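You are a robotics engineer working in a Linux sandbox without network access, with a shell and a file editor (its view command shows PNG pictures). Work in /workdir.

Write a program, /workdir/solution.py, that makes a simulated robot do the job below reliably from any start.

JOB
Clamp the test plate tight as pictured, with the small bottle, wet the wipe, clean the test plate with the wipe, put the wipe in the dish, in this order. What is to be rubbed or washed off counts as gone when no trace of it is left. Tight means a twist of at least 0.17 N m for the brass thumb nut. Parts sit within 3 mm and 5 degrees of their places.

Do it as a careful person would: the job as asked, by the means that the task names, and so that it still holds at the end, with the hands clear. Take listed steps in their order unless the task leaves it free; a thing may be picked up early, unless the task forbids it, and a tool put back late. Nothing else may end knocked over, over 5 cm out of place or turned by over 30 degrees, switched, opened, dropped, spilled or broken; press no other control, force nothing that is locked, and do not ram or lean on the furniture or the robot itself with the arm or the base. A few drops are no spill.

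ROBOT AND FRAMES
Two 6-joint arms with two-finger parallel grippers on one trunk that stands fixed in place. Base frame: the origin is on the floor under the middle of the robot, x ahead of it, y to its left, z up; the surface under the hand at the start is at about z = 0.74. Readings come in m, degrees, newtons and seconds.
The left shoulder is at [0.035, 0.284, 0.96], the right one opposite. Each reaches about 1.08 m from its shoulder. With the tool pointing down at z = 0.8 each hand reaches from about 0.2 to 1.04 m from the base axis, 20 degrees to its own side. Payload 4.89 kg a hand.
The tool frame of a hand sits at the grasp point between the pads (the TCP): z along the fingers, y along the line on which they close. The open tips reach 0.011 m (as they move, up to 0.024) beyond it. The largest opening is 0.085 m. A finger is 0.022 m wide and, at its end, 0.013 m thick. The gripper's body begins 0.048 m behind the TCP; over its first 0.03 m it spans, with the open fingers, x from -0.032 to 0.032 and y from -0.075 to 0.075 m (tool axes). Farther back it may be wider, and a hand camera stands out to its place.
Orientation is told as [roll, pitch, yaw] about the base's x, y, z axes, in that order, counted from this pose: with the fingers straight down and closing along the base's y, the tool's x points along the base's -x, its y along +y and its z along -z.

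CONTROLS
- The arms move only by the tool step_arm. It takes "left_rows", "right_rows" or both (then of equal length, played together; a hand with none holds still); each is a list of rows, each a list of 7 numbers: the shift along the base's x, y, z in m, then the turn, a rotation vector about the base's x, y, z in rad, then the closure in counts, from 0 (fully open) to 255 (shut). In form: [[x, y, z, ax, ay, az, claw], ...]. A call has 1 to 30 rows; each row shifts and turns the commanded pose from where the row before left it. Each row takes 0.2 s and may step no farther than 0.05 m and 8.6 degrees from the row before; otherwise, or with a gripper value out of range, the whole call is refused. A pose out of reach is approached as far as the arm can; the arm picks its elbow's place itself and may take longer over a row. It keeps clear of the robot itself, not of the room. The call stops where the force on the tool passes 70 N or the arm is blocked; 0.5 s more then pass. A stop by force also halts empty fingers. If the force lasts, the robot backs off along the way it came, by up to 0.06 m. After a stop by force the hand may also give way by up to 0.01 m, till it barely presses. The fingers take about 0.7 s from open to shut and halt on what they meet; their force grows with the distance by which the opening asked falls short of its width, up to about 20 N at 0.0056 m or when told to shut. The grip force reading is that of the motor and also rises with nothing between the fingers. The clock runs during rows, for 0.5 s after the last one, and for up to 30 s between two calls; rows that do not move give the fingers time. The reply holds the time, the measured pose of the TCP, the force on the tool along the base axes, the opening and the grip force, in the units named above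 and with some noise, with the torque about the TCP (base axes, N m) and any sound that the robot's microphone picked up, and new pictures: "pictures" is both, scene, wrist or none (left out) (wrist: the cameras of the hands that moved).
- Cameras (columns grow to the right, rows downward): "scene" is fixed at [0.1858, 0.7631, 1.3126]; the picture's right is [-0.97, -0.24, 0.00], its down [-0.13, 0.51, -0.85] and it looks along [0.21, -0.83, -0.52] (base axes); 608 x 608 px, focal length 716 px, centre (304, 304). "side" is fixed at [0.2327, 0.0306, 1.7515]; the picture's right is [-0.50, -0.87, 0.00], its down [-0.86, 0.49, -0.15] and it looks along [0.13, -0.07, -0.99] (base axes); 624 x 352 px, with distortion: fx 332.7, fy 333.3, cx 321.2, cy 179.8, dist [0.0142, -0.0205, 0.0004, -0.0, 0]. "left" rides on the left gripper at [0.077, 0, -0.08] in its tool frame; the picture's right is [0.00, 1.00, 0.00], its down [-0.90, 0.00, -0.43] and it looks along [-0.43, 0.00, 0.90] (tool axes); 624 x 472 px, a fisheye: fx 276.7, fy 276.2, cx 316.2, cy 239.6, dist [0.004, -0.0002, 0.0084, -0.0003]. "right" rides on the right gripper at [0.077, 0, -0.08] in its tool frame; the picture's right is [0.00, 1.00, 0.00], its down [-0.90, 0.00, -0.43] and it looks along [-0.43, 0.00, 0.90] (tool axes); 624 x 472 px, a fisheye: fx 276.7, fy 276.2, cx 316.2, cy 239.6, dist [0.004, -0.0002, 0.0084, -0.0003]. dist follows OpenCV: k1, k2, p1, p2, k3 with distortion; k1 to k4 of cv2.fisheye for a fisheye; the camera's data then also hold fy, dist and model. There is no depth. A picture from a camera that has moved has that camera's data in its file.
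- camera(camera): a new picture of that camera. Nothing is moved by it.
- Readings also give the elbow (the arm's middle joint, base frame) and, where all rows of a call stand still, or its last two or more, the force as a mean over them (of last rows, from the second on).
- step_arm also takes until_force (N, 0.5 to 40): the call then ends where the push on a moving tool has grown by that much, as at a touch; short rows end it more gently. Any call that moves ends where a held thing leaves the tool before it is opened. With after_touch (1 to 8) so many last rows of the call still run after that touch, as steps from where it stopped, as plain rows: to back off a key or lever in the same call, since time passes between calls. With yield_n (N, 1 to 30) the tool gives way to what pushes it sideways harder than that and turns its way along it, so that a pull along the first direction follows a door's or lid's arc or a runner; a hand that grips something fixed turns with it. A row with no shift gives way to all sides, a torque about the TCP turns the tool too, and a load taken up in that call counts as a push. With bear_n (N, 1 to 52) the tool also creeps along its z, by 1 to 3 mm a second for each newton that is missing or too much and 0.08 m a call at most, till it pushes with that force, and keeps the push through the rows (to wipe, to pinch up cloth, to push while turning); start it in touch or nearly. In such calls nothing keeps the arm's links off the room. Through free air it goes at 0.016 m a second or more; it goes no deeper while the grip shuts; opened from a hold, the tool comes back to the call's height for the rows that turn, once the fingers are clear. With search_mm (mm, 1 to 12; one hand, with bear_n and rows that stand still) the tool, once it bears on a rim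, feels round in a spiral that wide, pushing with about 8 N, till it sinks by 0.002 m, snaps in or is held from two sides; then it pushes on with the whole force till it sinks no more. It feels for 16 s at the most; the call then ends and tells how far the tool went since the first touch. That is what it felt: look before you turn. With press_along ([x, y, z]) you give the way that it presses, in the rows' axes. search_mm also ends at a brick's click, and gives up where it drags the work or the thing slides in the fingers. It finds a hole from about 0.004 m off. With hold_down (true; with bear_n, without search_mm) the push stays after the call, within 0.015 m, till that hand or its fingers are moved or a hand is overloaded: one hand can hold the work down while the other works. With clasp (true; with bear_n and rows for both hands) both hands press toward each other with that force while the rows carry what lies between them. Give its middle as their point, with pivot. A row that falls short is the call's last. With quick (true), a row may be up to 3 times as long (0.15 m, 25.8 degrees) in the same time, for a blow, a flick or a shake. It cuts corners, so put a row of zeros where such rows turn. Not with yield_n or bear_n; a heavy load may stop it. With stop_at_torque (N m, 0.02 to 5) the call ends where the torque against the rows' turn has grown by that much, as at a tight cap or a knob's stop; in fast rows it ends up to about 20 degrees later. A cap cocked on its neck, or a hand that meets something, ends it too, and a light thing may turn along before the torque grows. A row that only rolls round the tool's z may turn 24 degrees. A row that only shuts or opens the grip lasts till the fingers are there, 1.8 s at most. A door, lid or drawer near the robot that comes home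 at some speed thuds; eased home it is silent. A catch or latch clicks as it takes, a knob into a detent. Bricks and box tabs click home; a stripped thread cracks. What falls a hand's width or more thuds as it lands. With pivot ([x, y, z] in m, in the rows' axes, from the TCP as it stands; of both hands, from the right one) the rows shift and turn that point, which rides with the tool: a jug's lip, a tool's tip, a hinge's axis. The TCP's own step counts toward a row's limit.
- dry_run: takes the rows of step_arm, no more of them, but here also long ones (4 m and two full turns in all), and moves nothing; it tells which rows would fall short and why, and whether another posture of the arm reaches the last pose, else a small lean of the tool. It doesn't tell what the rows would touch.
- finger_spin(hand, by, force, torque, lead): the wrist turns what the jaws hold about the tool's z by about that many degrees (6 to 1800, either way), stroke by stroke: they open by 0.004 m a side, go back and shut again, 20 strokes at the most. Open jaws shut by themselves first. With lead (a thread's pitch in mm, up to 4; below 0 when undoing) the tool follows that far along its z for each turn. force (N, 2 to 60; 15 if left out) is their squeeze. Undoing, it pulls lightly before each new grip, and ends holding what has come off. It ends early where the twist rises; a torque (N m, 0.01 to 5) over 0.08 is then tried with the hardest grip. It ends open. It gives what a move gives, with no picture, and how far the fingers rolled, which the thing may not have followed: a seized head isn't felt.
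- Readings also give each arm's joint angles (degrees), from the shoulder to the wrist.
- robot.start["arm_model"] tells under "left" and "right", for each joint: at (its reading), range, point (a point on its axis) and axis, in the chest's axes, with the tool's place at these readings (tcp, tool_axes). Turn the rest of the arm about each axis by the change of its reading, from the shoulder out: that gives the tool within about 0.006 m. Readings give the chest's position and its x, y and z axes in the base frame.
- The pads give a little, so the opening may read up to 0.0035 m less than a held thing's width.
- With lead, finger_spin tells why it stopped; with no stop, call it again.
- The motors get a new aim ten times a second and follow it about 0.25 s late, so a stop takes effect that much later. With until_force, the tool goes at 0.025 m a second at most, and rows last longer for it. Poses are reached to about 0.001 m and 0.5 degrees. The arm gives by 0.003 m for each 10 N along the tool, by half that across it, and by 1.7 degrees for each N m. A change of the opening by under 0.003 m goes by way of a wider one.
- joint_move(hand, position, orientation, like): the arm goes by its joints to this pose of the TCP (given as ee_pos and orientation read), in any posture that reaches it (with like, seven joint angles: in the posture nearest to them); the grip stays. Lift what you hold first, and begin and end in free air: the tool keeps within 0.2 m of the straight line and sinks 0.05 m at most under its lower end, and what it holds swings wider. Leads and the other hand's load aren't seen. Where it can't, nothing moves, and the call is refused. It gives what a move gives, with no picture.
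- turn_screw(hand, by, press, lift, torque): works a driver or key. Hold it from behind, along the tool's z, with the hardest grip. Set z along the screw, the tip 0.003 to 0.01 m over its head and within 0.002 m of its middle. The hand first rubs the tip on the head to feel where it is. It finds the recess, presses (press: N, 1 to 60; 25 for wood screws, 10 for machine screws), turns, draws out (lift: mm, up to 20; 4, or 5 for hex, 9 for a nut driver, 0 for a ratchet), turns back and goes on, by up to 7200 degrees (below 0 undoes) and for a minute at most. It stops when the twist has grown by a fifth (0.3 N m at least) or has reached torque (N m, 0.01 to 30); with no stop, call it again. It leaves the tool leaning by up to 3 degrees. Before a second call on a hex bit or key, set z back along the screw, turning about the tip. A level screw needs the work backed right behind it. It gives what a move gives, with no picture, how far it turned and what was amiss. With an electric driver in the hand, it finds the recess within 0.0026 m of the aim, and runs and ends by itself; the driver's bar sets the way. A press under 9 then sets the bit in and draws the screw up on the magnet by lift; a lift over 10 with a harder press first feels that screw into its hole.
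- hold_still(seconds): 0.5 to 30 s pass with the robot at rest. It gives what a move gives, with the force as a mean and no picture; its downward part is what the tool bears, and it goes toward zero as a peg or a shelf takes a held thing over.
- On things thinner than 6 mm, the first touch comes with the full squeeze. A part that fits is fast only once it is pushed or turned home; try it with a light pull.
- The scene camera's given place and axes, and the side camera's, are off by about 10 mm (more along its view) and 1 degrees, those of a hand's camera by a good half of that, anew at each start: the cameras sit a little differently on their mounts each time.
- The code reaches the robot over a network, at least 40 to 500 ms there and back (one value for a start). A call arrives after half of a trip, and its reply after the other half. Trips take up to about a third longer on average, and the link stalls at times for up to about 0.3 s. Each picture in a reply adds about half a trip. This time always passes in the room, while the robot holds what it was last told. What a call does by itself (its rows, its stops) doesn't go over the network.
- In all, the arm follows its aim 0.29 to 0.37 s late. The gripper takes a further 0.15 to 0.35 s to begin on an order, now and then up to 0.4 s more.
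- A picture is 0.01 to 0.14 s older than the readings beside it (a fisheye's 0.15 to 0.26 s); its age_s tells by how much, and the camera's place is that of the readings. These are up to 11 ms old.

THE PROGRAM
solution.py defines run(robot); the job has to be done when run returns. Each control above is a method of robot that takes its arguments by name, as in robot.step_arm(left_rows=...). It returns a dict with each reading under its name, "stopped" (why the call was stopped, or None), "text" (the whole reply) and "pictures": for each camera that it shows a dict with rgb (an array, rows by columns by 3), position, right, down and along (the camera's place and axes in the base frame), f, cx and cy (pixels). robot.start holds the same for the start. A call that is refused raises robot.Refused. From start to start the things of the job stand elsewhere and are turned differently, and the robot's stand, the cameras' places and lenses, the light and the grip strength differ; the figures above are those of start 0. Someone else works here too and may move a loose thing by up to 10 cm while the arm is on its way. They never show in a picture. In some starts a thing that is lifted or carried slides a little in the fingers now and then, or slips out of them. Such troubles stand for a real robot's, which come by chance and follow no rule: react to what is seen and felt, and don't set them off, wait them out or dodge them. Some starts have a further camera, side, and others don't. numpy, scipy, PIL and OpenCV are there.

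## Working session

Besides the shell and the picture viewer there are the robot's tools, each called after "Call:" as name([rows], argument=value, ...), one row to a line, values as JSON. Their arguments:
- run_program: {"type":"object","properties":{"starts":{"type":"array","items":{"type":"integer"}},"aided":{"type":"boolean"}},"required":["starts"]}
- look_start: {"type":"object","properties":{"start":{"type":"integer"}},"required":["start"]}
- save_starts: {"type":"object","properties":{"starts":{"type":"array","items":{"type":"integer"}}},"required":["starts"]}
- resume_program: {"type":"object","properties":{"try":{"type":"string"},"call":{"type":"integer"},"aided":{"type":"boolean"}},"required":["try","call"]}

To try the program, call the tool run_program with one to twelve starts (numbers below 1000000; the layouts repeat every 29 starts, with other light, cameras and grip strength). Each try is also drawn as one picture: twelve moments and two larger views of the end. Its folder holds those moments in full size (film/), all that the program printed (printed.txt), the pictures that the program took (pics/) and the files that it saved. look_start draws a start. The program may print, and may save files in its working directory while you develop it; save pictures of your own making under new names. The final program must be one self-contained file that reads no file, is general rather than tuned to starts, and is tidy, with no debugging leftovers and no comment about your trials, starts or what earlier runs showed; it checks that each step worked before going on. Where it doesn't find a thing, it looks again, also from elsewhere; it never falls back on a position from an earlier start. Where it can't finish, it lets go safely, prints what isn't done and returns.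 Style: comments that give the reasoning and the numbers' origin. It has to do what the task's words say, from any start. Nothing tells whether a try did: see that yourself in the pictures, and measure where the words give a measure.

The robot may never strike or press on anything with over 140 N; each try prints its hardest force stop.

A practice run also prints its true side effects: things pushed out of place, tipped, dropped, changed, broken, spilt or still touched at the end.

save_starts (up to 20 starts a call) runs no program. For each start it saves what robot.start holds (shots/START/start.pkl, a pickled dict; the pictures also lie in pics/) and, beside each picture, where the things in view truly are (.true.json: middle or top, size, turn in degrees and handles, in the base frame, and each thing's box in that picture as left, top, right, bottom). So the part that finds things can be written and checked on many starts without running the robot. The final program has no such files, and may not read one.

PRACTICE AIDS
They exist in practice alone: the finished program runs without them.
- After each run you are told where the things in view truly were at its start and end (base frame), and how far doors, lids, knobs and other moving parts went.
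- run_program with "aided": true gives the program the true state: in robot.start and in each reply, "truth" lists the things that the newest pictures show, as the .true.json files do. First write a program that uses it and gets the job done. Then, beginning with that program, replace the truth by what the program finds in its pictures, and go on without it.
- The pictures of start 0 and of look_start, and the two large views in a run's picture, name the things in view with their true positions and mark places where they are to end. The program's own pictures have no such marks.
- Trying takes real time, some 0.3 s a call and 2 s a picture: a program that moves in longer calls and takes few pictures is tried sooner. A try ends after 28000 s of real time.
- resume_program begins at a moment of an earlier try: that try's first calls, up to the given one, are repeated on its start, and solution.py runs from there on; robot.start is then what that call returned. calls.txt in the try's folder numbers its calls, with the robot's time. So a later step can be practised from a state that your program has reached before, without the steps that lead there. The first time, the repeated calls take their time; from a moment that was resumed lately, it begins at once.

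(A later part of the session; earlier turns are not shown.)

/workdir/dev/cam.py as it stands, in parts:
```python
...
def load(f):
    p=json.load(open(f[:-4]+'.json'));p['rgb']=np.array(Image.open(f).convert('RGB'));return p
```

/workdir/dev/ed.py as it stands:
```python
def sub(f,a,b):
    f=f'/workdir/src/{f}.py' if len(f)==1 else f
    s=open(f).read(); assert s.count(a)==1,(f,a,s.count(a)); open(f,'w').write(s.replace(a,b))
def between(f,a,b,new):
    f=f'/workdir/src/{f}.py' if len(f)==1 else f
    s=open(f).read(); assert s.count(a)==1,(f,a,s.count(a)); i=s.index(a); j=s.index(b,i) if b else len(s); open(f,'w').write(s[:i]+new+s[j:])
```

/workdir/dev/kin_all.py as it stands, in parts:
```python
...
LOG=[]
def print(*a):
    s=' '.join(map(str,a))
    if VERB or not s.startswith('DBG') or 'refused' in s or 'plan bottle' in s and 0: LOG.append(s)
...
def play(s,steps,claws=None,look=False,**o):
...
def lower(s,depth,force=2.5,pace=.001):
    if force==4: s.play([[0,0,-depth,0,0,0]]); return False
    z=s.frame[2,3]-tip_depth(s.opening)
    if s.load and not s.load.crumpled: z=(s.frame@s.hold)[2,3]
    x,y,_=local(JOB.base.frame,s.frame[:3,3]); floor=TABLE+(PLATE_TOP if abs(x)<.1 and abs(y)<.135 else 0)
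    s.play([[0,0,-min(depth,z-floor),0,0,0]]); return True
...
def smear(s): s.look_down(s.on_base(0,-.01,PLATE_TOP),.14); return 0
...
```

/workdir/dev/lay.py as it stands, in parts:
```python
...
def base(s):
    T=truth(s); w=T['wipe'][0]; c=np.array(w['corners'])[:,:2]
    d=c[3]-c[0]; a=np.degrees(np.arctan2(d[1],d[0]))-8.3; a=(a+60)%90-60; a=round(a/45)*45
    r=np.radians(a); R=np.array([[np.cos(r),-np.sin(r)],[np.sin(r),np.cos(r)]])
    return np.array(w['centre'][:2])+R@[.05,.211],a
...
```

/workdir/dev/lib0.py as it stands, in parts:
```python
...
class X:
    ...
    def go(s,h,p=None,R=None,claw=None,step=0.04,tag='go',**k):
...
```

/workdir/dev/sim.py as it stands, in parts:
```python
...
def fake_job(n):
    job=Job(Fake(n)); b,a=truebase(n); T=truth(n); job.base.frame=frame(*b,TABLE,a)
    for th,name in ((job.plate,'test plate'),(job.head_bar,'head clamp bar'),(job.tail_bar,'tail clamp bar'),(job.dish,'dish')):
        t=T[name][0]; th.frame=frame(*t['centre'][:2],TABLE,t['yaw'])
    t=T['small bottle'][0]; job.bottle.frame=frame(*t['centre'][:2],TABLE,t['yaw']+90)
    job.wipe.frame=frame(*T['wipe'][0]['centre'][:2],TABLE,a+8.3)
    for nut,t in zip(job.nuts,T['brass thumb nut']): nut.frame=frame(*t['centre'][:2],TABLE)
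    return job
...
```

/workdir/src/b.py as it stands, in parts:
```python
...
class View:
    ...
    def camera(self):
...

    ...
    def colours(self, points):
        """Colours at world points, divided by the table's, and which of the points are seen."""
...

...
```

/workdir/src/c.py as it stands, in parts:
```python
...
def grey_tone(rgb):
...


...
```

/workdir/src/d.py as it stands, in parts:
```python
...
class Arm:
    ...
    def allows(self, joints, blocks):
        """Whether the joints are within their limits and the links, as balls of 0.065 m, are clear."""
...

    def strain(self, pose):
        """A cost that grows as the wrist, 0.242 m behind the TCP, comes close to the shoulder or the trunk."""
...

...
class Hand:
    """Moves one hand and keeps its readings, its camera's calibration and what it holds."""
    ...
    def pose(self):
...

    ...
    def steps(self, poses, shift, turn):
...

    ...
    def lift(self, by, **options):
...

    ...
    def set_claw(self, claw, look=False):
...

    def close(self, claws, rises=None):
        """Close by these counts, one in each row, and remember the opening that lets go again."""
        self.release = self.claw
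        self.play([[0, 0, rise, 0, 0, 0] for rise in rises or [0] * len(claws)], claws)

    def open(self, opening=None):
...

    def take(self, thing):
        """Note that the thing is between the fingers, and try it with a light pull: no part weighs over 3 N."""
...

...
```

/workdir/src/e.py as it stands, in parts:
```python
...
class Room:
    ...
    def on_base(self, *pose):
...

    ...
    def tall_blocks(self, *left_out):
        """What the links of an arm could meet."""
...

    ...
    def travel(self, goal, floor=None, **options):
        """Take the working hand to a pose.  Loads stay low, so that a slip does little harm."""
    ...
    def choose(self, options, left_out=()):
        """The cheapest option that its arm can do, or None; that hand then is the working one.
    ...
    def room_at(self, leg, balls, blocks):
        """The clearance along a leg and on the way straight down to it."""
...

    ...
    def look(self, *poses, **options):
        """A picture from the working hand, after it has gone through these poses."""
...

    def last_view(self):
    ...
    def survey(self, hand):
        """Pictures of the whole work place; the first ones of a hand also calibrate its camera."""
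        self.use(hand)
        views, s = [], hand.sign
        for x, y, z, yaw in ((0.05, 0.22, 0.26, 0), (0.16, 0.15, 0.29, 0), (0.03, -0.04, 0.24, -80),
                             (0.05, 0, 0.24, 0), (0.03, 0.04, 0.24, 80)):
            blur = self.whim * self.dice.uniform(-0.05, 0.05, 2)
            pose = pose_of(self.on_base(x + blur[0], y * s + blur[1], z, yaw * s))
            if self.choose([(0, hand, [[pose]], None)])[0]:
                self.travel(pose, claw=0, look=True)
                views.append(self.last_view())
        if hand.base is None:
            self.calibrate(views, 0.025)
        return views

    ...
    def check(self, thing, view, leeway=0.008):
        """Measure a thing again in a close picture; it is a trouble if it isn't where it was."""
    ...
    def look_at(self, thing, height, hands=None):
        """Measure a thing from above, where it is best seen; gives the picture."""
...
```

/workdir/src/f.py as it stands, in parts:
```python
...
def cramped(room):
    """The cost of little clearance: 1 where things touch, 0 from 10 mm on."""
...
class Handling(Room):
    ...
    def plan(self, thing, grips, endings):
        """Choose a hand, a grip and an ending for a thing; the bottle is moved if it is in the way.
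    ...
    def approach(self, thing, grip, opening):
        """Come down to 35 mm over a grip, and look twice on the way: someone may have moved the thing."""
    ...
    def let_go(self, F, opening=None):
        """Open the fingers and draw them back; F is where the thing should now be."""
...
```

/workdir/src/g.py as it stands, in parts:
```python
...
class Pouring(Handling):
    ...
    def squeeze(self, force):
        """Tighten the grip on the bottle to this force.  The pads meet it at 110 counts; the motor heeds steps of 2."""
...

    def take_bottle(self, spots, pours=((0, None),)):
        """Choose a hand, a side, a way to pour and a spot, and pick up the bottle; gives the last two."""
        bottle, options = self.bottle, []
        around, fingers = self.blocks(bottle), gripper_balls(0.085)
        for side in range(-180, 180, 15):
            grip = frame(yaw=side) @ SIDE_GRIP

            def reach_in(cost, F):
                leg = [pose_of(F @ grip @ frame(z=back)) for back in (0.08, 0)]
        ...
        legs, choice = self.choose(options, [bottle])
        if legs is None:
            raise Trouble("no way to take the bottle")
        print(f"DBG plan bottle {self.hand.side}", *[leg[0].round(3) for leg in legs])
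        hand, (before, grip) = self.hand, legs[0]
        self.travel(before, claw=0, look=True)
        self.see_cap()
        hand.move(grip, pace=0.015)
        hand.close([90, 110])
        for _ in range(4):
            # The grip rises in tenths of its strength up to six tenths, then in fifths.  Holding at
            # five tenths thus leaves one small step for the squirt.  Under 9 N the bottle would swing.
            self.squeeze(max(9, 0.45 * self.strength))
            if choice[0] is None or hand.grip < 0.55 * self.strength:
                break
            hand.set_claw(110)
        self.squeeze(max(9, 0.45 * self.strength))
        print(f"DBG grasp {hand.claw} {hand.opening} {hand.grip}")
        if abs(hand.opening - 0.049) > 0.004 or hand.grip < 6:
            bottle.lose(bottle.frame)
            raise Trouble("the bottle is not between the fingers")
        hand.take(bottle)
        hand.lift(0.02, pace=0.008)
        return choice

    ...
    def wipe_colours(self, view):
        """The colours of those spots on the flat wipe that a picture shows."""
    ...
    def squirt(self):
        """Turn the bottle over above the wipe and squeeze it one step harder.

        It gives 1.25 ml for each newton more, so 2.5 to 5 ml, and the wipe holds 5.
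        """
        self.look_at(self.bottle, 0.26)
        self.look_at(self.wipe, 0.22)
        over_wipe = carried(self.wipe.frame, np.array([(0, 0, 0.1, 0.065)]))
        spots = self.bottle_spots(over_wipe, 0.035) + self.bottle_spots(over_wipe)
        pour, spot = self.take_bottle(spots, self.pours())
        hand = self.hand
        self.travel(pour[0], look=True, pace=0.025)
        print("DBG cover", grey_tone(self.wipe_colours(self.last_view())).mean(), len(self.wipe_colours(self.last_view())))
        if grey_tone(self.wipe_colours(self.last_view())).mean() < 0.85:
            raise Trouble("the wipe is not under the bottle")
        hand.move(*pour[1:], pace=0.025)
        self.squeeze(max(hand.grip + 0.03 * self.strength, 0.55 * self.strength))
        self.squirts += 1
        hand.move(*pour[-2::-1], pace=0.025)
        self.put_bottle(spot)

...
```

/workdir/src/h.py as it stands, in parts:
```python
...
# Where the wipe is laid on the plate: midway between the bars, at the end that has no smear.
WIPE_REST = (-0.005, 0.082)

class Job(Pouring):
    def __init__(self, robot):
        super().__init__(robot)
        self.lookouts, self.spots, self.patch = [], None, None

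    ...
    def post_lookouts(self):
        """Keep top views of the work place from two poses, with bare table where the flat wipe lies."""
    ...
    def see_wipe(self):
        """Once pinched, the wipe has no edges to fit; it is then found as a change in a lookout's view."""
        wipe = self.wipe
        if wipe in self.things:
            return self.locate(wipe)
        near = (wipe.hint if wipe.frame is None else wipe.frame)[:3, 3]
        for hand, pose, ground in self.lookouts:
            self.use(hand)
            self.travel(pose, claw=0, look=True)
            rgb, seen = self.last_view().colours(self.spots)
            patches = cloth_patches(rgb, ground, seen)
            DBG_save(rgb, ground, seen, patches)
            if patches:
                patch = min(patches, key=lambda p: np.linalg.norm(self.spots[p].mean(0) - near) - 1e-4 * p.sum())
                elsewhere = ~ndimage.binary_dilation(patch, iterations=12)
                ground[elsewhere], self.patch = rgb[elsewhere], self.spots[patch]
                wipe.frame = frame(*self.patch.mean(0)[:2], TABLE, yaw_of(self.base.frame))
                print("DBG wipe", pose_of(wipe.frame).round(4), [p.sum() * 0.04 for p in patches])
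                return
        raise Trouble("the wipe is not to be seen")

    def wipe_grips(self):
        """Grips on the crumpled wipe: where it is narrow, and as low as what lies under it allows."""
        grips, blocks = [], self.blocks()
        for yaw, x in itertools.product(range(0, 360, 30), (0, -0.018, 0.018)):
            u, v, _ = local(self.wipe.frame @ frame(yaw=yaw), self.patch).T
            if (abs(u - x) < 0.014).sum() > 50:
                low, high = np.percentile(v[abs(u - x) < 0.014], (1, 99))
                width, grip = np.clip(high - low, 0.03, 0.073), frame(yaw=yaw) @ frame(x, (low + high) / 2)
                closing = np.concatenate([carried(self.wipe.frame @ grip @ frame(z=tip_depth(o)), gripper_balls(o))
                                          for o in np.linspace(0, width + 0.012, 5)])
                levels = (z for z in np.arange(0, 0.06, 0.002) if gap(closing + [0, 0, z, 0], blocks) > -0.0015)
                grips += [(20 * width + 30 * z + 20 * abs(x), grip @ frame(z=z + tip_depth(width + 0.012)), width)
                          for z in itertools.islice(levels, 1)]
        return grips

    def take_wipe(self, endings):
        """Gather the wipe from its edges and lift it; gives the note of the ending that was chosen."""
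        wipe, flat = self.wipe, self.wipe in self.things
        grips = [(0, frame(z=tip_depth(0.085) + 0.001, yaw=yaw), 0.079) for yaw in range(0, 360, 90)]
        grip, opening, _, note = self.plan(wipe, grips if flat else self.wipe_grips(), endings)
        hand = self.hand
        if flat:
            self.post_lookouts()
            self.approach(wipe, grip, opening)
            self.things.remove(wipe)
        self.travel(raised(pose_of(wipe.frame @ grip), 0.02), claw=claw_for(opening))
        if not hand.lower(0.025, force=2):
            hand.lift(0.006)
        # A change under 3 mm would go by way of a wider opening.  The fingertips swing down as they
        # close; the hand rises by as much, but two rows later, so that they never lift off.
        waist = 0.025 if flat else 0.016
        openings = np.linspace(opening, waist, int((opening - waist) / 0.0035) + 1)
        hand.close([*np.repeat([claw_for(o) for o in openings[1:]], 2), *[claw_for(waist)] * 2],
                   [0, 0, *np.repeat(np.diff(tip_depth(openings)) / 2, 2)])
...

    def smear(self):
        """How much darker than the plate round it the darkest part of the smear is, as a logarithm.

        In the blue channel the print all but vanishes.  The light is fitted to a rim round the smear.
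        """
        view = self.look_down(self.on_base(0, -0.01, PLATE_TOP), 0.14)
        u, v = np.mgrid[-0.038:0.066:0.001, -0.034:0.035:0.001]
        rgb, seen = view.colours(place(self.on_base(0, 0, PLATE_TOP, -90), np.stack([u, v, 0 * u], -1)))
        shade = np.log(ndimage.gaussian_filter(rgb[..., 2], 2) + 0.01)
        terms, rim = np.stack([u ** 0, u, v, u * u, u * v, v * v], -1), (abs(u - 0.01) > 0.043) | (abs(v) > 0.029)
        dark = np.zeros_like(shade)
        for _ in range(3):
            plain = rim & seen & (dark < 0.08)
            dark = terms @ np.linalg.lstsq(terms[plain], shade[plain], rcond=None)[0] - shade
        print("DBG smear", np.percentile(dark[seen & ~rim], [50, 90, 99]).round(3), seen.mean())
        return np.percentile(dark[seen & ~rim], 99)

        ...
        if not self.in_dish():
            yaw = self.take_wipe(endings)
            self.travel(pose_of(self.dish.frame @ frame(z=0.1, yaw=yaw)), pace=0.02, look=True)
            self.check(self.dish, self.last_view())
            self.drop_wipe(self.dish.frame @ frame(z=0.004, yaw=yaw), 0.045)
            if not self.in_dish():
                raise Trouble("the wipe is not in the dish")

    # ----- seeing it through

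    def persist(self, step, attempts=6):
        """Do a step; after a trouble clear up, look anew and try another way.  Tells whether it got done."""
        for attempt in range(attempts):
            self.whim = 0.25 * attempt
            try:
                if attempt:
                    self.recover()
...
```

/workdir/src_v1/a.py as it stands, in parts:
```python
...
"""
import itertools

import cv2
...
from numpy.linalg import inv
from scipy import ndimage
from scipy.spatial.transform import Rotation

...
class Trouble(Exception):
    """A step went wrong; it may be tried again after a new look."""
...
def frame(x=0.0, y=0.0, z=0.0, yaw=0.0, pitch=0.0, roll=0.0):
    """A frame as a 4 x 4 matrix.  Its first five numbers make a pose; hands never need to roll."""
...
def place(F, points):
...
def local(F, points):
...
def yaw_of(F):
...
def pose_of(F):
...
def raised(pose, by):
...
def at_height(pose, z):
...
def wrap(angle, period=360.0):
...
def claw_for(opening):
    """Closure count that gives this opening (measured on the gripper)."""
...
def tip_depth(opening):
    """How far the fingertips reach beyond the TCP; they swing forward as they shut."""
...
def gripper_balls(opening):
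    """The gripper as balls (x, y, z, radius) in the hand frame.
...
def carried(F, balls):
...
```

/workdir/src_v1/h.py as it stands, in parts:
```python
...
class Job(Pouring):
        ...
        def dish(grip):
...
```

View /workdir/pics/m1.png

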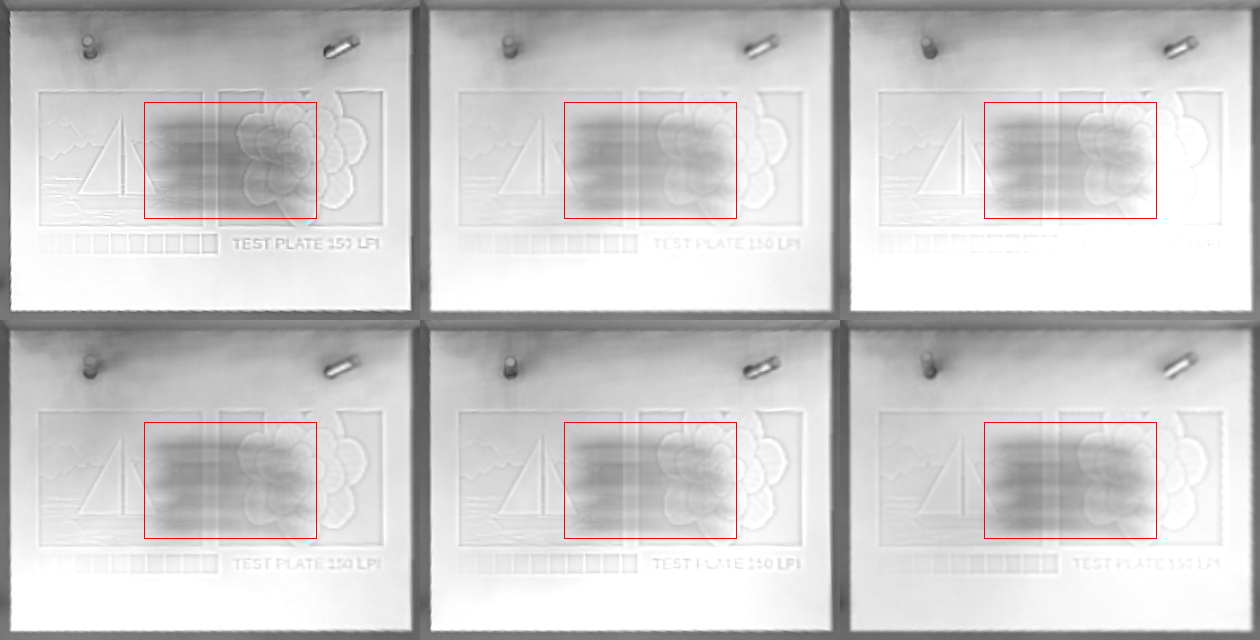

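View /workdir/pics/m.png

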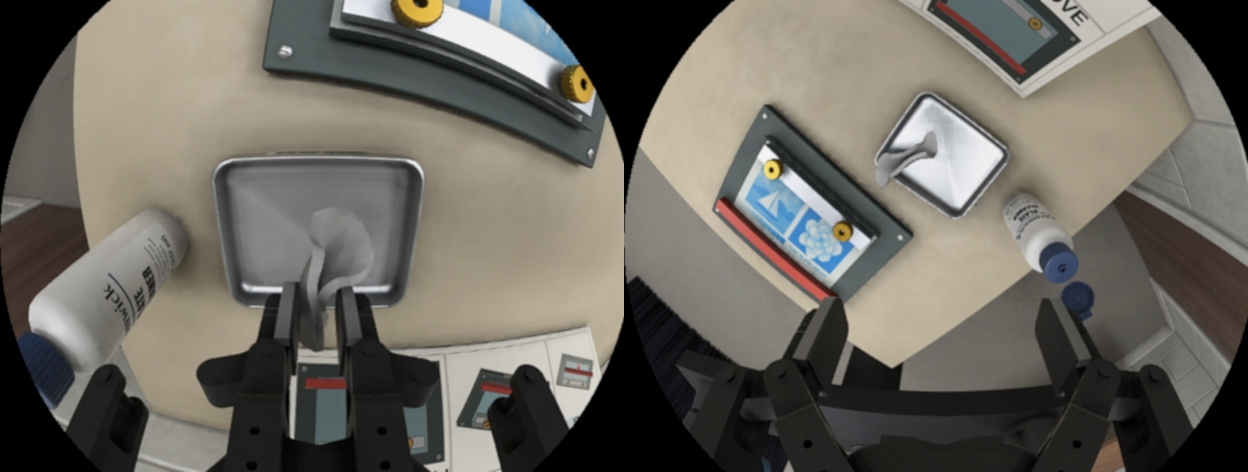

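```bash
cd /workdir; cat dev/ed.py; python3 - <<'E'
exec(open('/workdir/dev/ed.py').read())
sub('a','import itertools\n','import contextlib\nimport itertools\n')
sub('d','''    def close(self, claws, rises=None):
        """Close by these counts, one in each row, and remember the opening that lets go again."""
        self.release = self.claw
        self.play([[0, 0, rise, 0, 0, 0] for rise in rises or [0] * len(claws)], claws)
''','''    def close(self, claws):
        """Close by these counts, one in each row, and remember the opening that lets go again."""
        self.release = self.claw
        self.play(np.zeros((len(claws), 6)), claws)

    def gather(self, waist):
        """Close to this opening in steps of about 10 mm, with the fingertips pressed on the ground."""
        self.release = self.claw
        for opening in np.linspace(self.opening, waist, int((self.opening - waist) / 0.01) + 2):
            # Cloth that only gives way can be reported as lost; whether it is held shows on lifting.
            with contextlib.suppress(Trouble):
                self.play(np.zeros((3, 6)), [claw_for(opening)] * 3, bear_n=4)
        self.lift(0.003)
''')
sub('h','WIPE_REST = (-0.005, 0.082)','WIPE_REST = (-0.005, 0.098)')
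sub('h','self.lookouts, self.spots, self.patch = [], None, None','self.lookouts, self.spots, self.patch, self.rubs = [], None, None, 0')
between('h','''                elsewhere = ~ndimage''','''    def smear(self):''','''                elsewhere = ~ndimage.binary_dilation(patch, iterations=12)
                ground[elsewhere], self.patch = rgb[elsewhere], self.spots[patch]
                if np.any(abs(local(self.base.frame, self.patch.mean(0))[:2]) > self.base.size[:2] / 2):
                    # Off the base it lies 14 mm under the spots, farther along the camera's rays.
                    rays = self.patch - view.camera[:3, 3]
                    self.patch = self.patch - 0.014 * rays / rays[:, 2:]
                wipe.frame = frame(*self.patch.mean(0)[:2], TABLE, yaw_of(self.base.frame))
                print("DBG wipe", local(self.base.frame, wipe.frame[:3, 3]).round(4), [int(p.sum() * 0.04) for p in patches])
                return
        raise Trouble("the wipe is not to be seen")

    def wipe_grips(self):
        """Grips on the pinched wipe: across its waist, and as low as what lies under it allows."""
        grips, blocks = [], self.blocks()
        for yaw, x, spare in itertools.product(range(0, 360, 20), (0, -0.018, 0.018), (0.008, 0)):
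            u, v, _ = local(self.wipe.frame @ frame(yaw=yaw + 10), self.patch).T
            if (abs(u - x) < 0.014).sum() > 50:
                low, high = np.percentile(v[abs(u - x) < 0.014], (1, 99))
                width = np.clip(high - low + spare, 0.03, 0.073)
                grip = frame(yaw=yaw + 10) @ frame(x, (low + high) / 2)
                closing = np.concatenate([carried(self.wipe.frame @ grip @ frame(z=tip_depth(o)), gripper_balls(o))
                                          for o in np.linspace(0, width + 0.012, 5)])
                levels = (z for z in np.arange(0, 0.06, 0.002) if gap(closing + [0, 0, z, 0], blocks) > -0.0015)
                grips += [(20 * (high - low + abs(x)) + 100 * z - 50 * spare,
                           grip @ frame(z=z + tip_depth(width + 0.012)), width) for z in itertools.islice(levels, 1)]
        return grips

    def take_wipe(self, goal):
        """Gather the wipe from its edges and lift it, with a grip that also fits at the goal frame.

        It doesn't fold up, so only the last 4 mm of the pads hold it.  That bears a straight
        move, but it works loose as the hand turns; so the hand keeps its yaw all the way.
        """
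        wipe, flat, blocks = self.wipe, self.wipe in self.things, self.blocks(self.wipe, self.bottle)

        def endings(grip):
            pick = pose_of(wipe.frame @ grip)
            put = np.r_[goal[:3, 3] + [0, 0, 0.024], pick[3:]]
            # Pinched, it is longest along the hand's x, which had best lie along the goal's.
            cost = 2 * cramped(self.room_at([raised(put, 0.012)], gripper_balls(0.045), blocks))
            cost += 0.6 * abs(wrap(pick[3] - yaw_of(goal), 180)) / 90
            return [(cost, [at_height(pick, HIGH), at_height(put, HIGH), put], None)]

        grips = [(0, frame(z=tip_depth(0.085) + 0.001, yaw=yaw), 0.079) for yaw in range(0, 360, 90)]
        grip, opening, _, _ = self.plan(wipe, grips if flat else self.wipe_grips(), endings)
        hand = self.hand
        if flat:
            self.post_lookouts()
            self.approach(wipe, grip, opening)
            self.things.remove(wipe)
        self.travel(raised(pose_of(wipe.frame @ grip), 0.016), claw=claw_for(opening))
        hand.lower(0.025, force=2)
        print("DBG tips", round((hand.frame[2, 3] - tip_depth(hand.opening) - TABLE) * 1e3, 1))
        hand.gather(0.022 if flat else 0.019)
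        print("DBG gathered", hand.opening, hand.grip)
        wipe.frame = frame(*place(hand.frame, [0, 0, -tip_depth(0)]), yaw_of(hand.frame))
        hand.take(wipe)
        hand.lift(0.02, pace=0.008)
        print("DBG pinch", hand.opening, hand.grip)
        # The gathered cloth pushes back with 2 to 6 N; empty fingers read under 0.6.
        if hand.grip < 0.8:
            hand.open()
            raise Trouble("the fingers have missed the wipe")

    def drop_wipe(self, goal):
        """Carry the wipe to the goal frame, lower the fingertips to the ground and let it go."""
        hand = self.hand
        self.travel(np.r_[goal[:3, 3] + [0, 0, 0.045], hand.pose[3:]], pace=0.02)
        hand.lower(0.03, force=2)
        hand.lift(0.0015)
        self.let_go(goal, 0.045)

    def between_bars(self):
        x, y, _ = local(self.base.frame, self.wipe.frame[:3, 3])
        return self.wipe not in self.things and abs(x - WIPE_REST[0]) < 0.024 and abs(y) < 0.12

''')
sub('h','''            self.travel(pose, claw=0, look=True)
            rgb, seen = self.last_view().colours(self.spots)
''','''            self.travel(pose, claw=0, look=True)
            view = self.last_view()
            rgb, seen = view.colours(self.spots)
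''')
between('h','''        rgb, seen = view.colours(place(self.on_base(0, 0, PLATE_TOP, -90)''','''    # ----- seeing it through''','''        spots = place(self.on_base(0, 0, PLATE_TOP, -90), np.stack([u, v, 0 * u], -1))
        rgb, seen = view.colours(spots)
        # The wipe and its shadow are left out.
        seen &= spatial.KDTree(self.patch[:, :2]).query(spots[..., :2])[0] > 0.015
        shade = np.log(ndimage.gaussian_filter(rgb[..., 2], 2) + 0.01)
        terms, rim = np.stack([u ** 0, u, v, u * u, u * v, v * v], -1), (abs(u - 0.01) > 0.043) | (abs(v) > 0.029)
        if seen[~rim].mean() < 0.8:
            return np.inf
        dark = np.zeros_like(shade)
        for _ in range(3):
            plain = rim & seen & (dark < 0.08)
            dark = terms @ np.linalg.lstsq(terms[plain], shade[plain], rcond=None)[0] - shade
        print("DBG smear", np.percentile(dark[seen & ~rim], [50, 90, 99]).round(3), seen.mean())
        return np.percentile(dark[seen & ~rim], 99)

    def rub(self):
        """Push the wipe to and fro with the shut fingertips; held between them, it wouldn't touch the plate."""
        ways = [[pose_of(self.on_base(WIPE_REST[0], y, PLATE_TOP + 0.024, yaw)) for y in (WIPE_REST[1], -0.07)]
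                for yaw in (90, -90)]
        legs, _ = self.choose([(hand.arm.strain(leg[0]), hand, [leg], None) for leg in ways for hand in self.hands
                               if self.room_at(leg, gripper_balls(0), self.tall_blocks()[1:]) > 0.003])
        if legs is None:
            raise Trouble("no way to rub the plate")
        hand = self.hand
        self.travel(np.r_[self.wipe.frame[:2, 3], raised(legs[0][0], 0.02)[2:]], claw=255)
        hand.lower(0.025, force=2, pace=0.002)
        # The smear is 0.045 m wide and the fingertips cover 0.026 m, hence three lanes.
        lanes = [[(x, 0.06), (x, -0.066), (x, 0.06)] for x in (0.011, -0.002, -0.015)]
        for lane in (*lanes[:2], lanes[2] + [WIPE_REST]):
            way = [np.r_[self.on_base(*spot)[:2, 3], hand.pose[2:]] for spot in lane]
            hand.play([np.zeros(6)] * 2 + hand.steps(way, 0.014, 5), bear_n=8)
        hand.lift(0.04, pace=0.01)
        self.wipe.frame = self.on_base(*WIPE_REST)

    def lay_wipe(self):
        """Lay the wipe on the plate, between the bars, unless it is there."""
        self.see_wipe()
        if not self.between_bars():
            goal = self.on_base(*WIPE_REST, PLATE_TOP, 90)
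            self.take_wipe(goal)
            self.drop_wipe(goal)
            self.see_wipe()
            if not self.between_bars():
                raise Trouble("the wipe is not on the plate")

    def clean_plate(self):
        """Rub till no smear is seen, and once more for what is too faint to see."""
        clean = 0
        while clean < 2:
            if self.rubs == 6:
                print("Not sure: a trace of the smear may be left.")
                return
            self.lay_wipe()
            self.rub()
            self.rubs += 1
            self.see_wipe()
            # The smear reads about 0.35, the clean plate 0.03.
            clean = clean + 1 if self.smear() < 0.07 else 0

    def in_dish(self):
        self.look_at(self.dish, 0.2)
        self.see_wipe()
        return np.all(abs(local(self.dish.frame, self.wipe.frame[:3, 3])[:2]) < 0.025)

    def stow_wipe(self):
        """Lay the wipe in the middle of the dish."""
        if not self.in_dish():
            self.take_wipe(self.dish.frame @ frame(z=0.002))
            # From 50 mm past the dish the camera sees most of its rim beside the wipe.
            over = frame(*self.dish.frame[:3, 3], self.hand.pose[3]) @ frame(0.05, 0, 0.13)
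            self.travel(pose_of(over), pace=0.02, look=True)
            self.check(self.dish, self.last_view())
            self.drop_wipe(self.dish.frame @ frame(z=0.002))
            if not self.in_dish():
                raise Trouble("the wipe is not in the dish")

''')
sub('a','from scipy import ndimage\n','from scipy import ndimage, spatial\n')
sub('g','''        print("DBG cover", grey_tone(self.wipe_colours(self.last_view())).mean(), len(self.wipe_colours(self.last_view())))
        if grey_tone(self.wipe_colours(self.last_view())).mean() < 0.85:
''','''        # From here the wipe is often overexposed, which takes away a third of its tone.
        print("DBG cover", grey_tone(self.wipe_colours(self.last_view())).mean(), len(self.wipe_colours(self.last_view())))
        if np.mean(grey_tone(self.wipe_colours(self.last_view())) > 0.3) < 0.85:
''')
E
cat dev/kin_all.py; cat dev/sim.py | head -60
```

```text
def sub(f,a,b):
    f=f'/workdir/src/{f}.py' if len(f)==1 else f
    s=open(f).read(); assert s.count(a)==1,(f,a,s.count(a)); open(f,'w').write(s.replace(a,b))
def between(f,a,b,new):
    f=f'/workdir/src/{f}.py' if len(f)==1 else f
    s=open(f).read(); assert s.count(a)==1,(f,a,s.count(a)); i=s.index(a); j=s.index(b,i) if b else len(s); open(f,'w').write(s[:i]+new+s[j:])
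# whole job on a kinematic stand-in: python3 dev/kin_all.py 0 1 2 ...
exec(open('/workdir/dev/sim.py').read())
import builtins,traceback
LOG=[]
def print(*a):
    s=' '.join(map(str,a))
    if VERB or not s.startswith('DBG') or 'refused' in s or 'plan bottle' in s and 0: LOG.append(s)
VERB='-v' in sys.argv
def play(s,steps,claws=None,look=False,**o):
    if claws: s.claw=claws[-1]
    s.opening=max(np.interp(s.claw,[0,100,150,200,255],[.085,.052,.035,.018,0]),WIDTH.get(s.load.name,0) if s.load else 0); s.grip=9 if s.claw>110 else 0
    if s.claw==116: s.opening=.0487
    for st in steps:
        s.aim=stepped(s.aim,np.array(st,float)); j=s.arm.solve(pose_of(s.aim),s.joints)
        if j is None: raise Trouble('sim: unreachable %s'%pose_of(s.aim).round(3))
        s.joints=j; d=np.degrees(j)
        if np.any(d<s.arm.limits[:,0]-4) or np.any(d>s.arm.limits[:,1]+4): LOG.append(f'  limit {s.side} {d.round()} {sys._getframe(2).f_code.co_name}')
        s.frame=s.aim.copy()
        if s.load is not JOB.bottle and s.claw!=116:
            g=gap(carried(s.frame,s.balls()),JOB.bottle.blocks()+JOB.furniture())
            if g<0.002: LOG.append(f'  close to tall {g:.3f} {sys._getframe(2).f_code.co_name}')
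    CNT[0]+=len(steps)
    return False
WIDTH={'bottle':.0487,'nut':.025,'silver bar':.022,'red bar':.018}
def lower(s,depth,force=2.5,pace=.001):
    if force==4: s.play([[0,0,-depth,0,0,0]]); return False
    z=s.frame[2,3]-tip_depth(s.opening)
    if s.load and not s.load.crumpled: z=(s.frame@s.hold)[2,3]
    x,y,_=local(JOB.base.frame,s.frame[:3,3]); floor=TABLE+(PLATE_TOP if abs(x)<.1 and abs(y)<.135 else 0)
    s.play([[0,0,-min(depth,z-floor),0,0,0]]); return True
Hand.play=play; Hand.lower=lower; Hand.note0=Hand.note
Job.last_view=lambda s:None; Job.check=lambda s,*a:None; Job.measure_hold=lambda s:None; Job.see_cap=lambda s:None; Job.find=lambda s,*a:None
turn_to_lid=lambda F,v:F
def shades(s,v): s.k=getattr(s,'k',0)+1; return np.ones(3)*(1 if s.k<3 else .6)
Job.wipe_shades=shades
def press(s,F,f): s.travel(raised(pose_of(F),.044),claw=255); return 0
Job.press=press
def smear(s): s.look_down(s.on_base(0,-.01,PLATE_TOP),.14); return 0
Job.smear=smear
def see_nut(s,nut,stud,v): nut.frame=stud.copy()
Job.see_nut=see_nut
Job.free_plate0=Job.free_plate
def chk(s,thing,*a):
    if thing is s.plate and s.wedge()[0]>0: s.plate.frame[:3,3]+=s.wedge()[1][:3,0]*.01
Job.check=chk
def spin(s,**k):
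    h=JOB.hand; return {'stopped':'torque asked'}
Fake.finger_spin=spin
def note(s,r):
    if 'stopped' in r and len(r)==1: s.reply=r; s.opening=.037
    else: s.note0(r); s.reply={**r,'left_ft_force':0,'right_ft_force':0}
Hand.note=note
_spin=Fake.finger_spin
shift0=Job.shift_bottle
def shift(s,n): shift0(s,n); LOG.append(f'  shifted bottle {(s.shifted*1e3).round()}')
Job.shift_bottle=shift
for n in [int(a) for a in sys.argv[1:] if a!='-v']:
    JOB=job=fake_job(n); LOG.clear(); CNT=[0]; t0=time.time(); out=[]
    for h in job.hands: put(h,np.array([.38,.55*h.sign,1.15,0,0]))
    for name,step in (('plate',job.mount_plate),('head',job.mount_head_bar),('nutL',lambda:job.fasten(STUD_Y)),('nutR',lambda:job.fasten(-STUD_Y)),('tail',job.mount_tail_bar),('wet',job.wet_wipe),('clean',job.clean_plate),('stow',job.stow_wipe),('back',job.return_bottle),('park',job.park)):
        t=time.time()
        for h in job.hands: h.reply.update(left_ft_force=0,right_ft_force=0)
        try: ok=job.persist(step,3)
        except Exception: LOG.append(traceback.format_exc()); ok=False
        out.append(f'{name}:{job.hand.side[0]}{"" if ok else " FAIL"}{time.time()-t:.0f}')
        if not ok: break
    builtins.print(n,' '.join(out),'rows',CNT[0],'shift',(job.shifted[:2]*1e3).round(),flush=True)
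    seen=set()
    for l in LOG:
        k=l.split()[0]+l.split()[-1]
        if VERB or k not in seen: builtins.print('    ',l[:1500]); seen.add(k)
# offline kinematic stand-in: no vision, no physics; checks plans and routes only
import sys,glob,pickle,time,json; sys.path.insert(0,'/workdir/dev')
from lay import base as truebase; from tr import truth,start
exec(''.join(open(f'/workdir/src/{f}.py').read() for f in 'abcdefgh'))
np.set_printoptions(suppress=True,linewidth=200)
class Fake:
    class Refused(Exception): pass
    def __init__(s,n): s.start=start(n); s.dry=0
    def dry_run(s,**k): s.dry+=1; return {'text':''}
def fake_job(n):
    job=Job(Fake(n)); b,a=truebase(n); T=truth(n); job.base.frame=frame(*b,TABLE,a)
    for th,name in ((job.plate,'test plate'),(job.head_bar,'head clamp bar'),(job.tail_bar,'tail clamp bar'),(job.dish,'dish')):
        t=T[name][0]; th.frame=frame(*t['centre'][:2],TABLE,t['yaw'])
    t=T['small bottle'][0]; job.bottle.frame=frame(*t['centre'][:2],TABLE,t['yaw']+90)
    job.wipe.frame=frame(*T['wipe'][0]['centre'][:2],TABLE,a+8.3)
    for nut,t in zip(job.nuts,T['brass thumb nut']): nut.frame=frame(*t['centre'][:2],TABLE)
    return job
def put(hand,pose,joints=None):
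    hand.frame=frame(*pose); hand.aim=hand.frame.copy(); hand.joints=hand.arm.posture(pose,[]) if joints is None else joints
```

```bash
cd /workdir; python3 - <<'E'
exec(open('/workdir/dev/ed.py').read())
sub('h','itertools.product(range(0, 360, 20), (0, -0.018','itertools.product(range(10, 360, 20), (0, -0.018')
sub('h','''self.wipe.frame @ frame(yaw=yaw + 10), self.patch''','self.wipe.frame @ frame(yaw=yaw), self.patch')
sub('h','''                width = np.clip(high - low + spare, 0.03, 0.073)
                grip = frame(yaw=yaw + 10) @ frame(x, (low + high) / 2)
''','''                width, grip = np.clip(high - low + spare, 0.03, 0.073), frame(yaw=yaw) @ frame(x, (low + high) / 2)
''')
between('h','    def drop_wipe(self, goal):','    def between_bars','''    def carry_wipe(self, goal):
        self.travel(np.r_[goal[:3, 3] + [0, 0, 0.045], self.hand.pose[3:]], pace=0.02)

    def drop_wipe(self, goal):
        """Lower the fingertips to the ground at the goal frame and let the wipe go there."""
        self.carry_wipe(goal)
        self.hand.lower(0.03, force=2)
        self.hand.lift(0.0015)
        self.let_go(goal, 0.045)

''')
between('h','    def lay_wipe(self):','            self.rub()','''    def lay_wipe(self):
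        """Lay the wipe on the plate, between the bars."""
        goal = self.on_base(*WIPE_REST, PLATE_TOP, 90)
        self.take_wipe(goal)
        self.drop_wipe(goal)
        self.see_wipe()
        if not self.between_bars():
            raise Trouble("the wipe is not on the plate")

    def clean_plate(self):
        """Rub till no smear is seen, and once more for what is too faint to see."""
        self.see_wipe()
        clean = 0
        while clean < 2:
            if self.rubs == 6:
                print("Not sure: a trace of the smear may be left.")
                return
            if not self.between_bars():
                self.lay_wipe()
''')
between('h','''            self.take_wipe(self.dish.frame @ frame(z=0.002))''','''            if not self.in_dish():
                raise''','''            self.take_wipe(self.dish.frame)
            self.carry_wipe(self.dish.frame)
            # From high up the camera sees most of the dish's rim beside the wipe.
            self.check(self.dish, self.look(at_height(self.hand.pose, HIGH), pace=0.02), 0.15)
            self.drop_wipe(self.dish.frame)
''')
between('g','''        hand.close([90, 110])''','''        print(f"DBG grasp''','''        self.grasp_bottle(half=choice[0] is not None)
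''')
sub('g','''    def take_bottle(self''','''    def grasp_bottle(self, half):
        """Close on the bottle with 9 N or more, lest it swing; if asked, with just half the strength.

        The grip rises in tenths of the strength up to six tenths, then in fifths.  Five tenths
        thus leave one small step for the squirt.  At times they are skipped; then it starts anew.
        """
        hand, force = self.hand, max(9, 0.45 * self.strength)
        hand.close([90, 110])
        self.squeeze(force)
        skipped = hand.claw
        for less in (1, 2, 3, 1, 2, 3):
            if not half or hand.grip < max(0.55 * self.strength, 13):
                break
            hand.set_claw(110)
            hand.play(np.zeros((3, 6)), [skipped - less] * 3)
            print("DBG squeeze", hand.claw, hand.grip, self.strength)
            self.squeeze(force)

    def take_bottle(self''')
s=open('/workdir/dev/kin_all.py').read()
s=s.replace("if s.claw==116: s.opening=.0487","if s.load is JOB.bottle or (110<=s.claw<=136 and abs(s.pose[4])>20): s.opening=.0487; s.grip=(s.claw-110)*1.25")
s=s.replace("s.load is not JOB.bottle and s.claw!=116","s.load is not JOB.bottle and abs(s.pose[4])<20")
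s=s.replace("if s.load and not s.load.crumpled:","if s.load and s.load is not JOB.wipe:")
s=s.replace("        s.frame=s.aim.copy()\n","        s.frame=s.aim.copy()\n        if s.load is JOB.wipe and abs(st[5])>.01: LOG.append('  TURN with wipe')\n")
s=s.replace("if claws: s.claw","if claws is not None: s.claw")
s=s.replace("Job.last_view=lambda s:None;","""class FV:
    def colours(s,p): return np.ones(p.shape)*[.8,1,1.2],np.ones(p.shape[:-1],bool)
def see_wipe(s):
    if s.wipe in s.things: return
    h,pose,_=s.lookouts[0]; s.use(h); s.travel(pose,claw=0)
    u,v=np.mgrid[-.042:.042:.002,-.03:.03:.002]; m=abs(v)<.018+.25*abs(u)
    s.patch=place(frame(*s.wipe.frame[:3,3],YAW[0]),np.stack([u,v,0*u],-1)[m]); s.wipe.frame=frame(*s.wipe.frame[:2,3],TABLE,yaw_of(s.base.frame))
YAW=[0]; gather0=Hand.gather
def gather(s,w): YAW[0]=s.pose[3]; gather0(s,w)
Hand.gather=gather; Job.see_wipe=see_wipe
def shade(s,hands=None): s.look_at(s.wipe,.22,hands); return .6 if s.squirts else 1
Job.wipe_shade=shade
Job.last_view=lambda s:FV();""")
s=s.replace("JOB=job=fake_job(n);","JOB=job=fake_job(n); job.strength=30;")
open('/workdir/dev/kin_all.py','w').write(s)
E
nproc; python3 dev/kin_all.py 0 -v | cut -c1-200
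```

```text
2
0 plate:r10 head:r1 nutL:r2 nutR:r2 tail:r1 wet:r11 clean:l3 stow:l5 back:l0 park:l0 rows 2274 shift [24. 19.]
     DBG wedge 0.0332
     DBG drag 0 [ 0.3304  0.24    0.756  90.     -0.    ]
     DBG wedge 0.0232
     DBG drag 0 [ 0.3333  0.25    0.756  90.     -0.    ]
     DBG wedge 0.0132
     DBG drag 0 [ 0.3441  0.26    0.756  90.     -0.    ]
     DBG wedge 0.0032
     DBG drag 0 [ 0.3813  0.255   0.756  90.     -0.    ]
     DBG wedge 0.0000
     DBG plan plate right pick [ 0.255  0.207  0.768 85.    -0.   ] put [  0.427  -0.049   0.784 -90.     -0.   ] open 0.013
     DBG thread plate try 0 touched True sunk 20.4 at [ 0.  54.   0.6] yaw 0.00 F 0
     DBG plan silver bar right pick [ 0.458  0.247  0.77  83.    -0.   ] put [ 0.406 -0.049  0.786 90.    -0.   ] open 0.034
     DBG thread silver bar try 0 touched True sunk 12.0 at [0.  0.  8.4] yaw 0.00 F 0
     DBG plan nut right pick [   0.567    0.025    0.77  -135.      -0.   ] put [   0.406    0.011    0.806 -180.      -0.   ] open 0.037
     DBG thread nut try 0 touched True sunk 3.0 at [0.  0.  4.4] yaw 0.00 F 0
     DBG spin torque asked None None [   0.406    0.011    0.804 -180.      -0.   ] 9
     DBG plan nut right pick [   0.523   -0.235    0.77  -135.      -0.   ] put [ 0.406 -0.109  0.806 45.    -0.   ] open 0.037
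     DBG thread nut try 0 touched True sunk 3.0 at [0.  0.  4.4] yaw 0.00 F 0
     DBG spin torque asked None None [ 0.406 -0.109  0.804 45.    -0.   ] 9
     DBG plan red bar right pick [ 0.584  0.159  0.768 88.    -0.   ] put [ 0.289 -0.069  0.785 90.    -0.   ] open 0.030
     DBG thread red bar try 0 touched True sunk 10.9 at [0. 0. 0.] yaw 0.00 F 0
     DBG sounds 
     DBG plan bottle left [  0.355  -0.178   0.868 -73.    -60.   ] [   0.336   -0.226    0.905 -135.     -60.   ] [  0.399  -0.225   0.828 -73.    -60.   ]
     DBG squeeze 112 2.5 30
     DBG squeeze 114 5.0 30
     DBG squeeze 116 7.5 30
     DBG squeeze 118 10.0 30
     DBG squeeze 120 12.5 30
     DBG squeeze 122 15.0 30
     DBG grasp 122 0.0487 15.0
     DBG cover 1.0 256
     DBG squeeze 124 17.5 30
     DBG plan wipe left pick [ 0.302 -0.26   0.752  8.3   -0.   ] put [ 0.302 -0.26   0.97   8.3    0.   ] open 0.085
     DBG tips 0.0
     DBG gathered 0.022080000000000002 9
     DBG pinch 0.022080000000000002 9
     DBG plan wipe left pick [ 0.347  0.049  0.777 10.    -0.   ] put [ 0.347  0.049  0.97  10.     0.   ] open 0.060
     DBG tips 16.6
     DBG gathered 0.01902 9
     DBG pinch 0.01902 9
```

```bash
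cd /workdir; sed -i 's/cost += 0.6 \* abs(wrap(pick\[3\] - yaw_of(goal), 180)) \/ 90/cost += 2 * abs(wrap(pick[3] - yaw_of(goal), 180)) \/ 90/' src/h.py; sed -i "s/or 'plan bottle' in s and 0/or 'plan wipe' in s/; s/k=l.split()\[0\]+l.split()\[-1\]/k=l if 'plan wipe' in l else l.split()[0]+l.split()[-1]/" dev/kin_all.py
(timeout 570 python3 dev/kin_all.py $(seq 0 14) > /tmp/k0.txt 2>&1 &) ; timeout 570 python3 dev/kin_all.py $(seq 15 28) > /tmp/k1.txt 2>&1; sleep 5; cat /tmp/k0.txt /tmp/k1.txt | sed -E 's/plate:.*wet/wet/; s/DBG plan wipe//; s/put \[.*\]//; s/ +/ /g' | awk '/^[0-9]/{printf "\n"} {printf "%s |", $0}' | cut -c1-260
```

```text
0 wet:r11 clean:l4 stow:l7 back:l0 park:l0 rows 2307 shift [24. 19.] | left pick [ 0.302 -0.26 0.752 8.3 -0. ] open 0.085 | left pick [ 0.347 0.049 0.773 -150. -0. ] open 0.073 |
1 wet:r13 clean:r4 stow:r7 back:r0 park:r0 rows 1113 shift [0. 0.] | shifted bottle [90. 0. 0.] | right pick [ 0.402 -0.26 0.752 -81.7 -0. ] open 0.085 | right pick [ 0.447 0.049 0.776 90. -0. ] open 0.063 |
2 wet:r11 clean:l3 stow:l5 back:l0 park:l0 rows 1019 shift [0. 0.] | close to tall 0.002 pick | close to tall 0.001 lift | left pick [ 0.302 -0.26 0.752 -81.7 -0. ] open 0.085 | left pick [ 0.347 0.049 0.776 90. -0. ] open 0.063 |
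3 wet:r11 clean:l3 stow:l5 back:l0 park:l0 rows 1088 shift [0. 0.] | left pick [ 0.302 -0.26 0.752 -81.7 -0. ] open 0.085 | left pick [ 0.347 0.049 0.776 -90. -0. ] open 0.063 |
4 wet:r9 clean:l3 stow:l5 back:l0 park:l0 rows 1100 shift [0. 0.] | close to tall 0.001 travel | shifted bottle [ 35. -49. 0.] | left pick [ 0.352 -0.26 0.752 -81.7 -0. ] open 0.085 | left pick [ 0.397 0.049 0.776 110. -0. ] open 0.065 |
5 wet:r10 clean:r3 stow:r5 back:r0 park:r0 rows 2918 shift [0. 0.] | right pick [ 0.402 -0.21 0.752 -81.7 -0. ] open 0.085 | right pick [ 0.447 0.099 0.776 90. -0. ] open 0.063 |
6 wet:l12 clean:l3 stow:l5 back:l0 park:l0 rows 984 shift [0. 0.] | left pick [ 0.402 -0.26 0.752 -81.7 -0. ] open 0.085 | left pick [ 0.447 0.049 0.776 90. -0. ] open 0.063 |
7 wet:r11 clean:r4 stow:r6 back:r0 park:r0 rows 1032 shift [30. 0.] | right pick [ 0.402 -0.26 0.752 -81.7 -0. ] open 0.085 | right pick [ 0.447 0.05 0.769 10. -0. ] open 0.085 |
8 wet:r12 clean:l4 stow:l6 back:l0 park:l0 rows 939 shift [15. 0.] | left pick [ 0.352 -0.36 0.752 -81.7 -0. ] open 0.085 | left pick [ 0.397 -0.051 0.776 90. -0. ] open 0.063 |
9 wet:r13 clean:l4 stow:l6 back:l0 park:l0 rows 948 shift [0. 0.] | left pick [ 0.352 -0.26 0.752 -81.7 -0. ] open 0.085 | close to tall 0.002 travel | left pick [ 0.397 0.049 0.776 90. -0. ] open 0.063 |
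10 wet:r11 clean:r3 stow:r5 back:r0 park:r0 rows 948 shift [0. 0.] | right pick [ 0.402 -0.36 0.752 -81.7 -0. ] open 0.085 | right pick [ 0.447 -0.051 0.776 90. -0. ] open 0.063 |
11 wet:r10 clean:l3 stow:l4 back:l0 park:l0 rows 5100 shift [0. 0.] | left pick [ 0.302 -0.26 0.752 -81.7 -0. ] open 0.085 | left pick [ 0.347 0.049 0.776 -90. -0. ] open 0.063 |
12 wet:r10 clean:r2 stow:r5 back:r0 park:r0 rows 979 shift [0. 0.] |
15 wet:r13 clean:l4 stow:l6 back:l0 park:l0 rows 2668 shift [0. 0.] | left pick [ 0.352 -0.31 0.752 -81.7 -0. ] open 0.085 | left pick [ 0.397 -0.001 0.776 90. -0. ] open 0.063 |
16 wet:l15 clean:l4 stow:l7 back:l0 park:l0 rows 1013 shift [0. 0.] | left pick [ 0.383 -0.115 0.752 53.3 -0. ] open 0.085 | left pick [ 0.633 0.072 0.776 45. -0. ] open 0.063 |
17 wet:r13 clean:l3 stow:l6 back:l0 park:l0 rows 1654 shift [0. 0.] | left pick [ 0.302 -0.21 0.752 -81.7 -0. ] open 0.085 | left pick [ 0.347 0.099 0.776 -90. -0. ] open 0.063 |
18 wet:r10 clean:r2 stow:r5 back:r0 park:r0 rows 980 shift [0. 0.] | right pick [ 0.402 -0.26 0.752 -81.7 -0. ] open 0.085 | right pick [ 0.447 0.049 0.776 -90. -0. ] open 0.063 |
19 wet:l10 clean:l2 stow:l5 back:l0 park:l0 rows 983 shift [15. 0.] | left pick [ 0.402 -0.26 0.752 -81.7 -0. ] open 0.085 | left pick [ 0.447 0.049 0.776 90. -0. ] open 0.063 |
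20 wet:l9 clean:l2 stow:l6 back:l0 park:l0 rows 1076 shift [0. 0.] | left pick [ 0.502 -0.26 0.752 -81.7 -0. ] open 0.085 | left pick [ 0.547 0.05 0.769 10. -0. ] open 0.085 |
21 wet:l11 clean:l3 stow:l5 back:l0 park:l0 rows 1047 shift [0. 0.] | left pick [ 0.383 -0.115 0.752 53.3 -0. ] open 0.085 | left pick [ 0.633 0.072 0.776 -135. -0. ] open 0.063 |
22 wet:r9 clean:r4 stow:r6 back:r0 park:r0 rows 963 shift [30. 0.] | right pick [ 0.402 -0.21 0.752 -81.7 -0. ] open 0.085 | right pick [ 0.447 0.099 0.776 -90. -0. ] open 0.063 |
23 wet:r12 clean:l4 stow:l7 back:l0 park:l0 rows 937 shift [15. 0.] | left pick [ 0.302 -0.21 0.752 -81.7 -0. ] open 0.085 | left pick [ 0.347 0.099 0.776 90. -0. ] open 0.063 |
24 wet:r12 clean:l4 stow:l7 back:l0 park:l0 rows 1000 shift [0. 0.] | left pick [ 0.352 -0.31 0.752 -81.7 -0. ] open 0.085 | left pick [ 0.397 -0.001 0.776 90. -0. ] open 0.063 |
25 wet:r11 clean:r3 stow:r5 back:r0 park:r0 rows 1148 shift [30. 0.] | shifted bottle [ 17. -24. 0.] | right pick [ 0.352 -0.16 0.752 -81.7 -0. ] open 0.085 | right pick [ 0.397 0.15 0.769 10. -0. ] open 0.085 |
26 wet:r10 clean:r3 stow:r5 back:r0 park:r0 rows 1029 shift [15. 0.] | right pick [ 0.402 -0.26 0.752 8.3 -0. ] open 0.085 | right pick [ 0.447 0.049 0.769 -130. -0. ] open 0.085 |
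27 wet:l8 clean:l2 stow:l5 back:l0 park:l0 rows 1158 shift [0. 0.] | left pick [ 0.602 -0.26 0.752 -81.7 -0. ] open 0.085 | right pick [ 0.647 0.049 0.776 -90. -0. ] open 0.063 |
28 wet:r9 clean:r3 stow:r5 back:r0 park:r0 rows 1040 shift [0. 0.] | shifted bottle [-29. -6. 0.] | right pick [ 0.383 -0.115 0.752 53.3 -0. ] open 0.085 | right pick [ 0.633 0.072 0.776 45. -0. ] open 0.063 |
```

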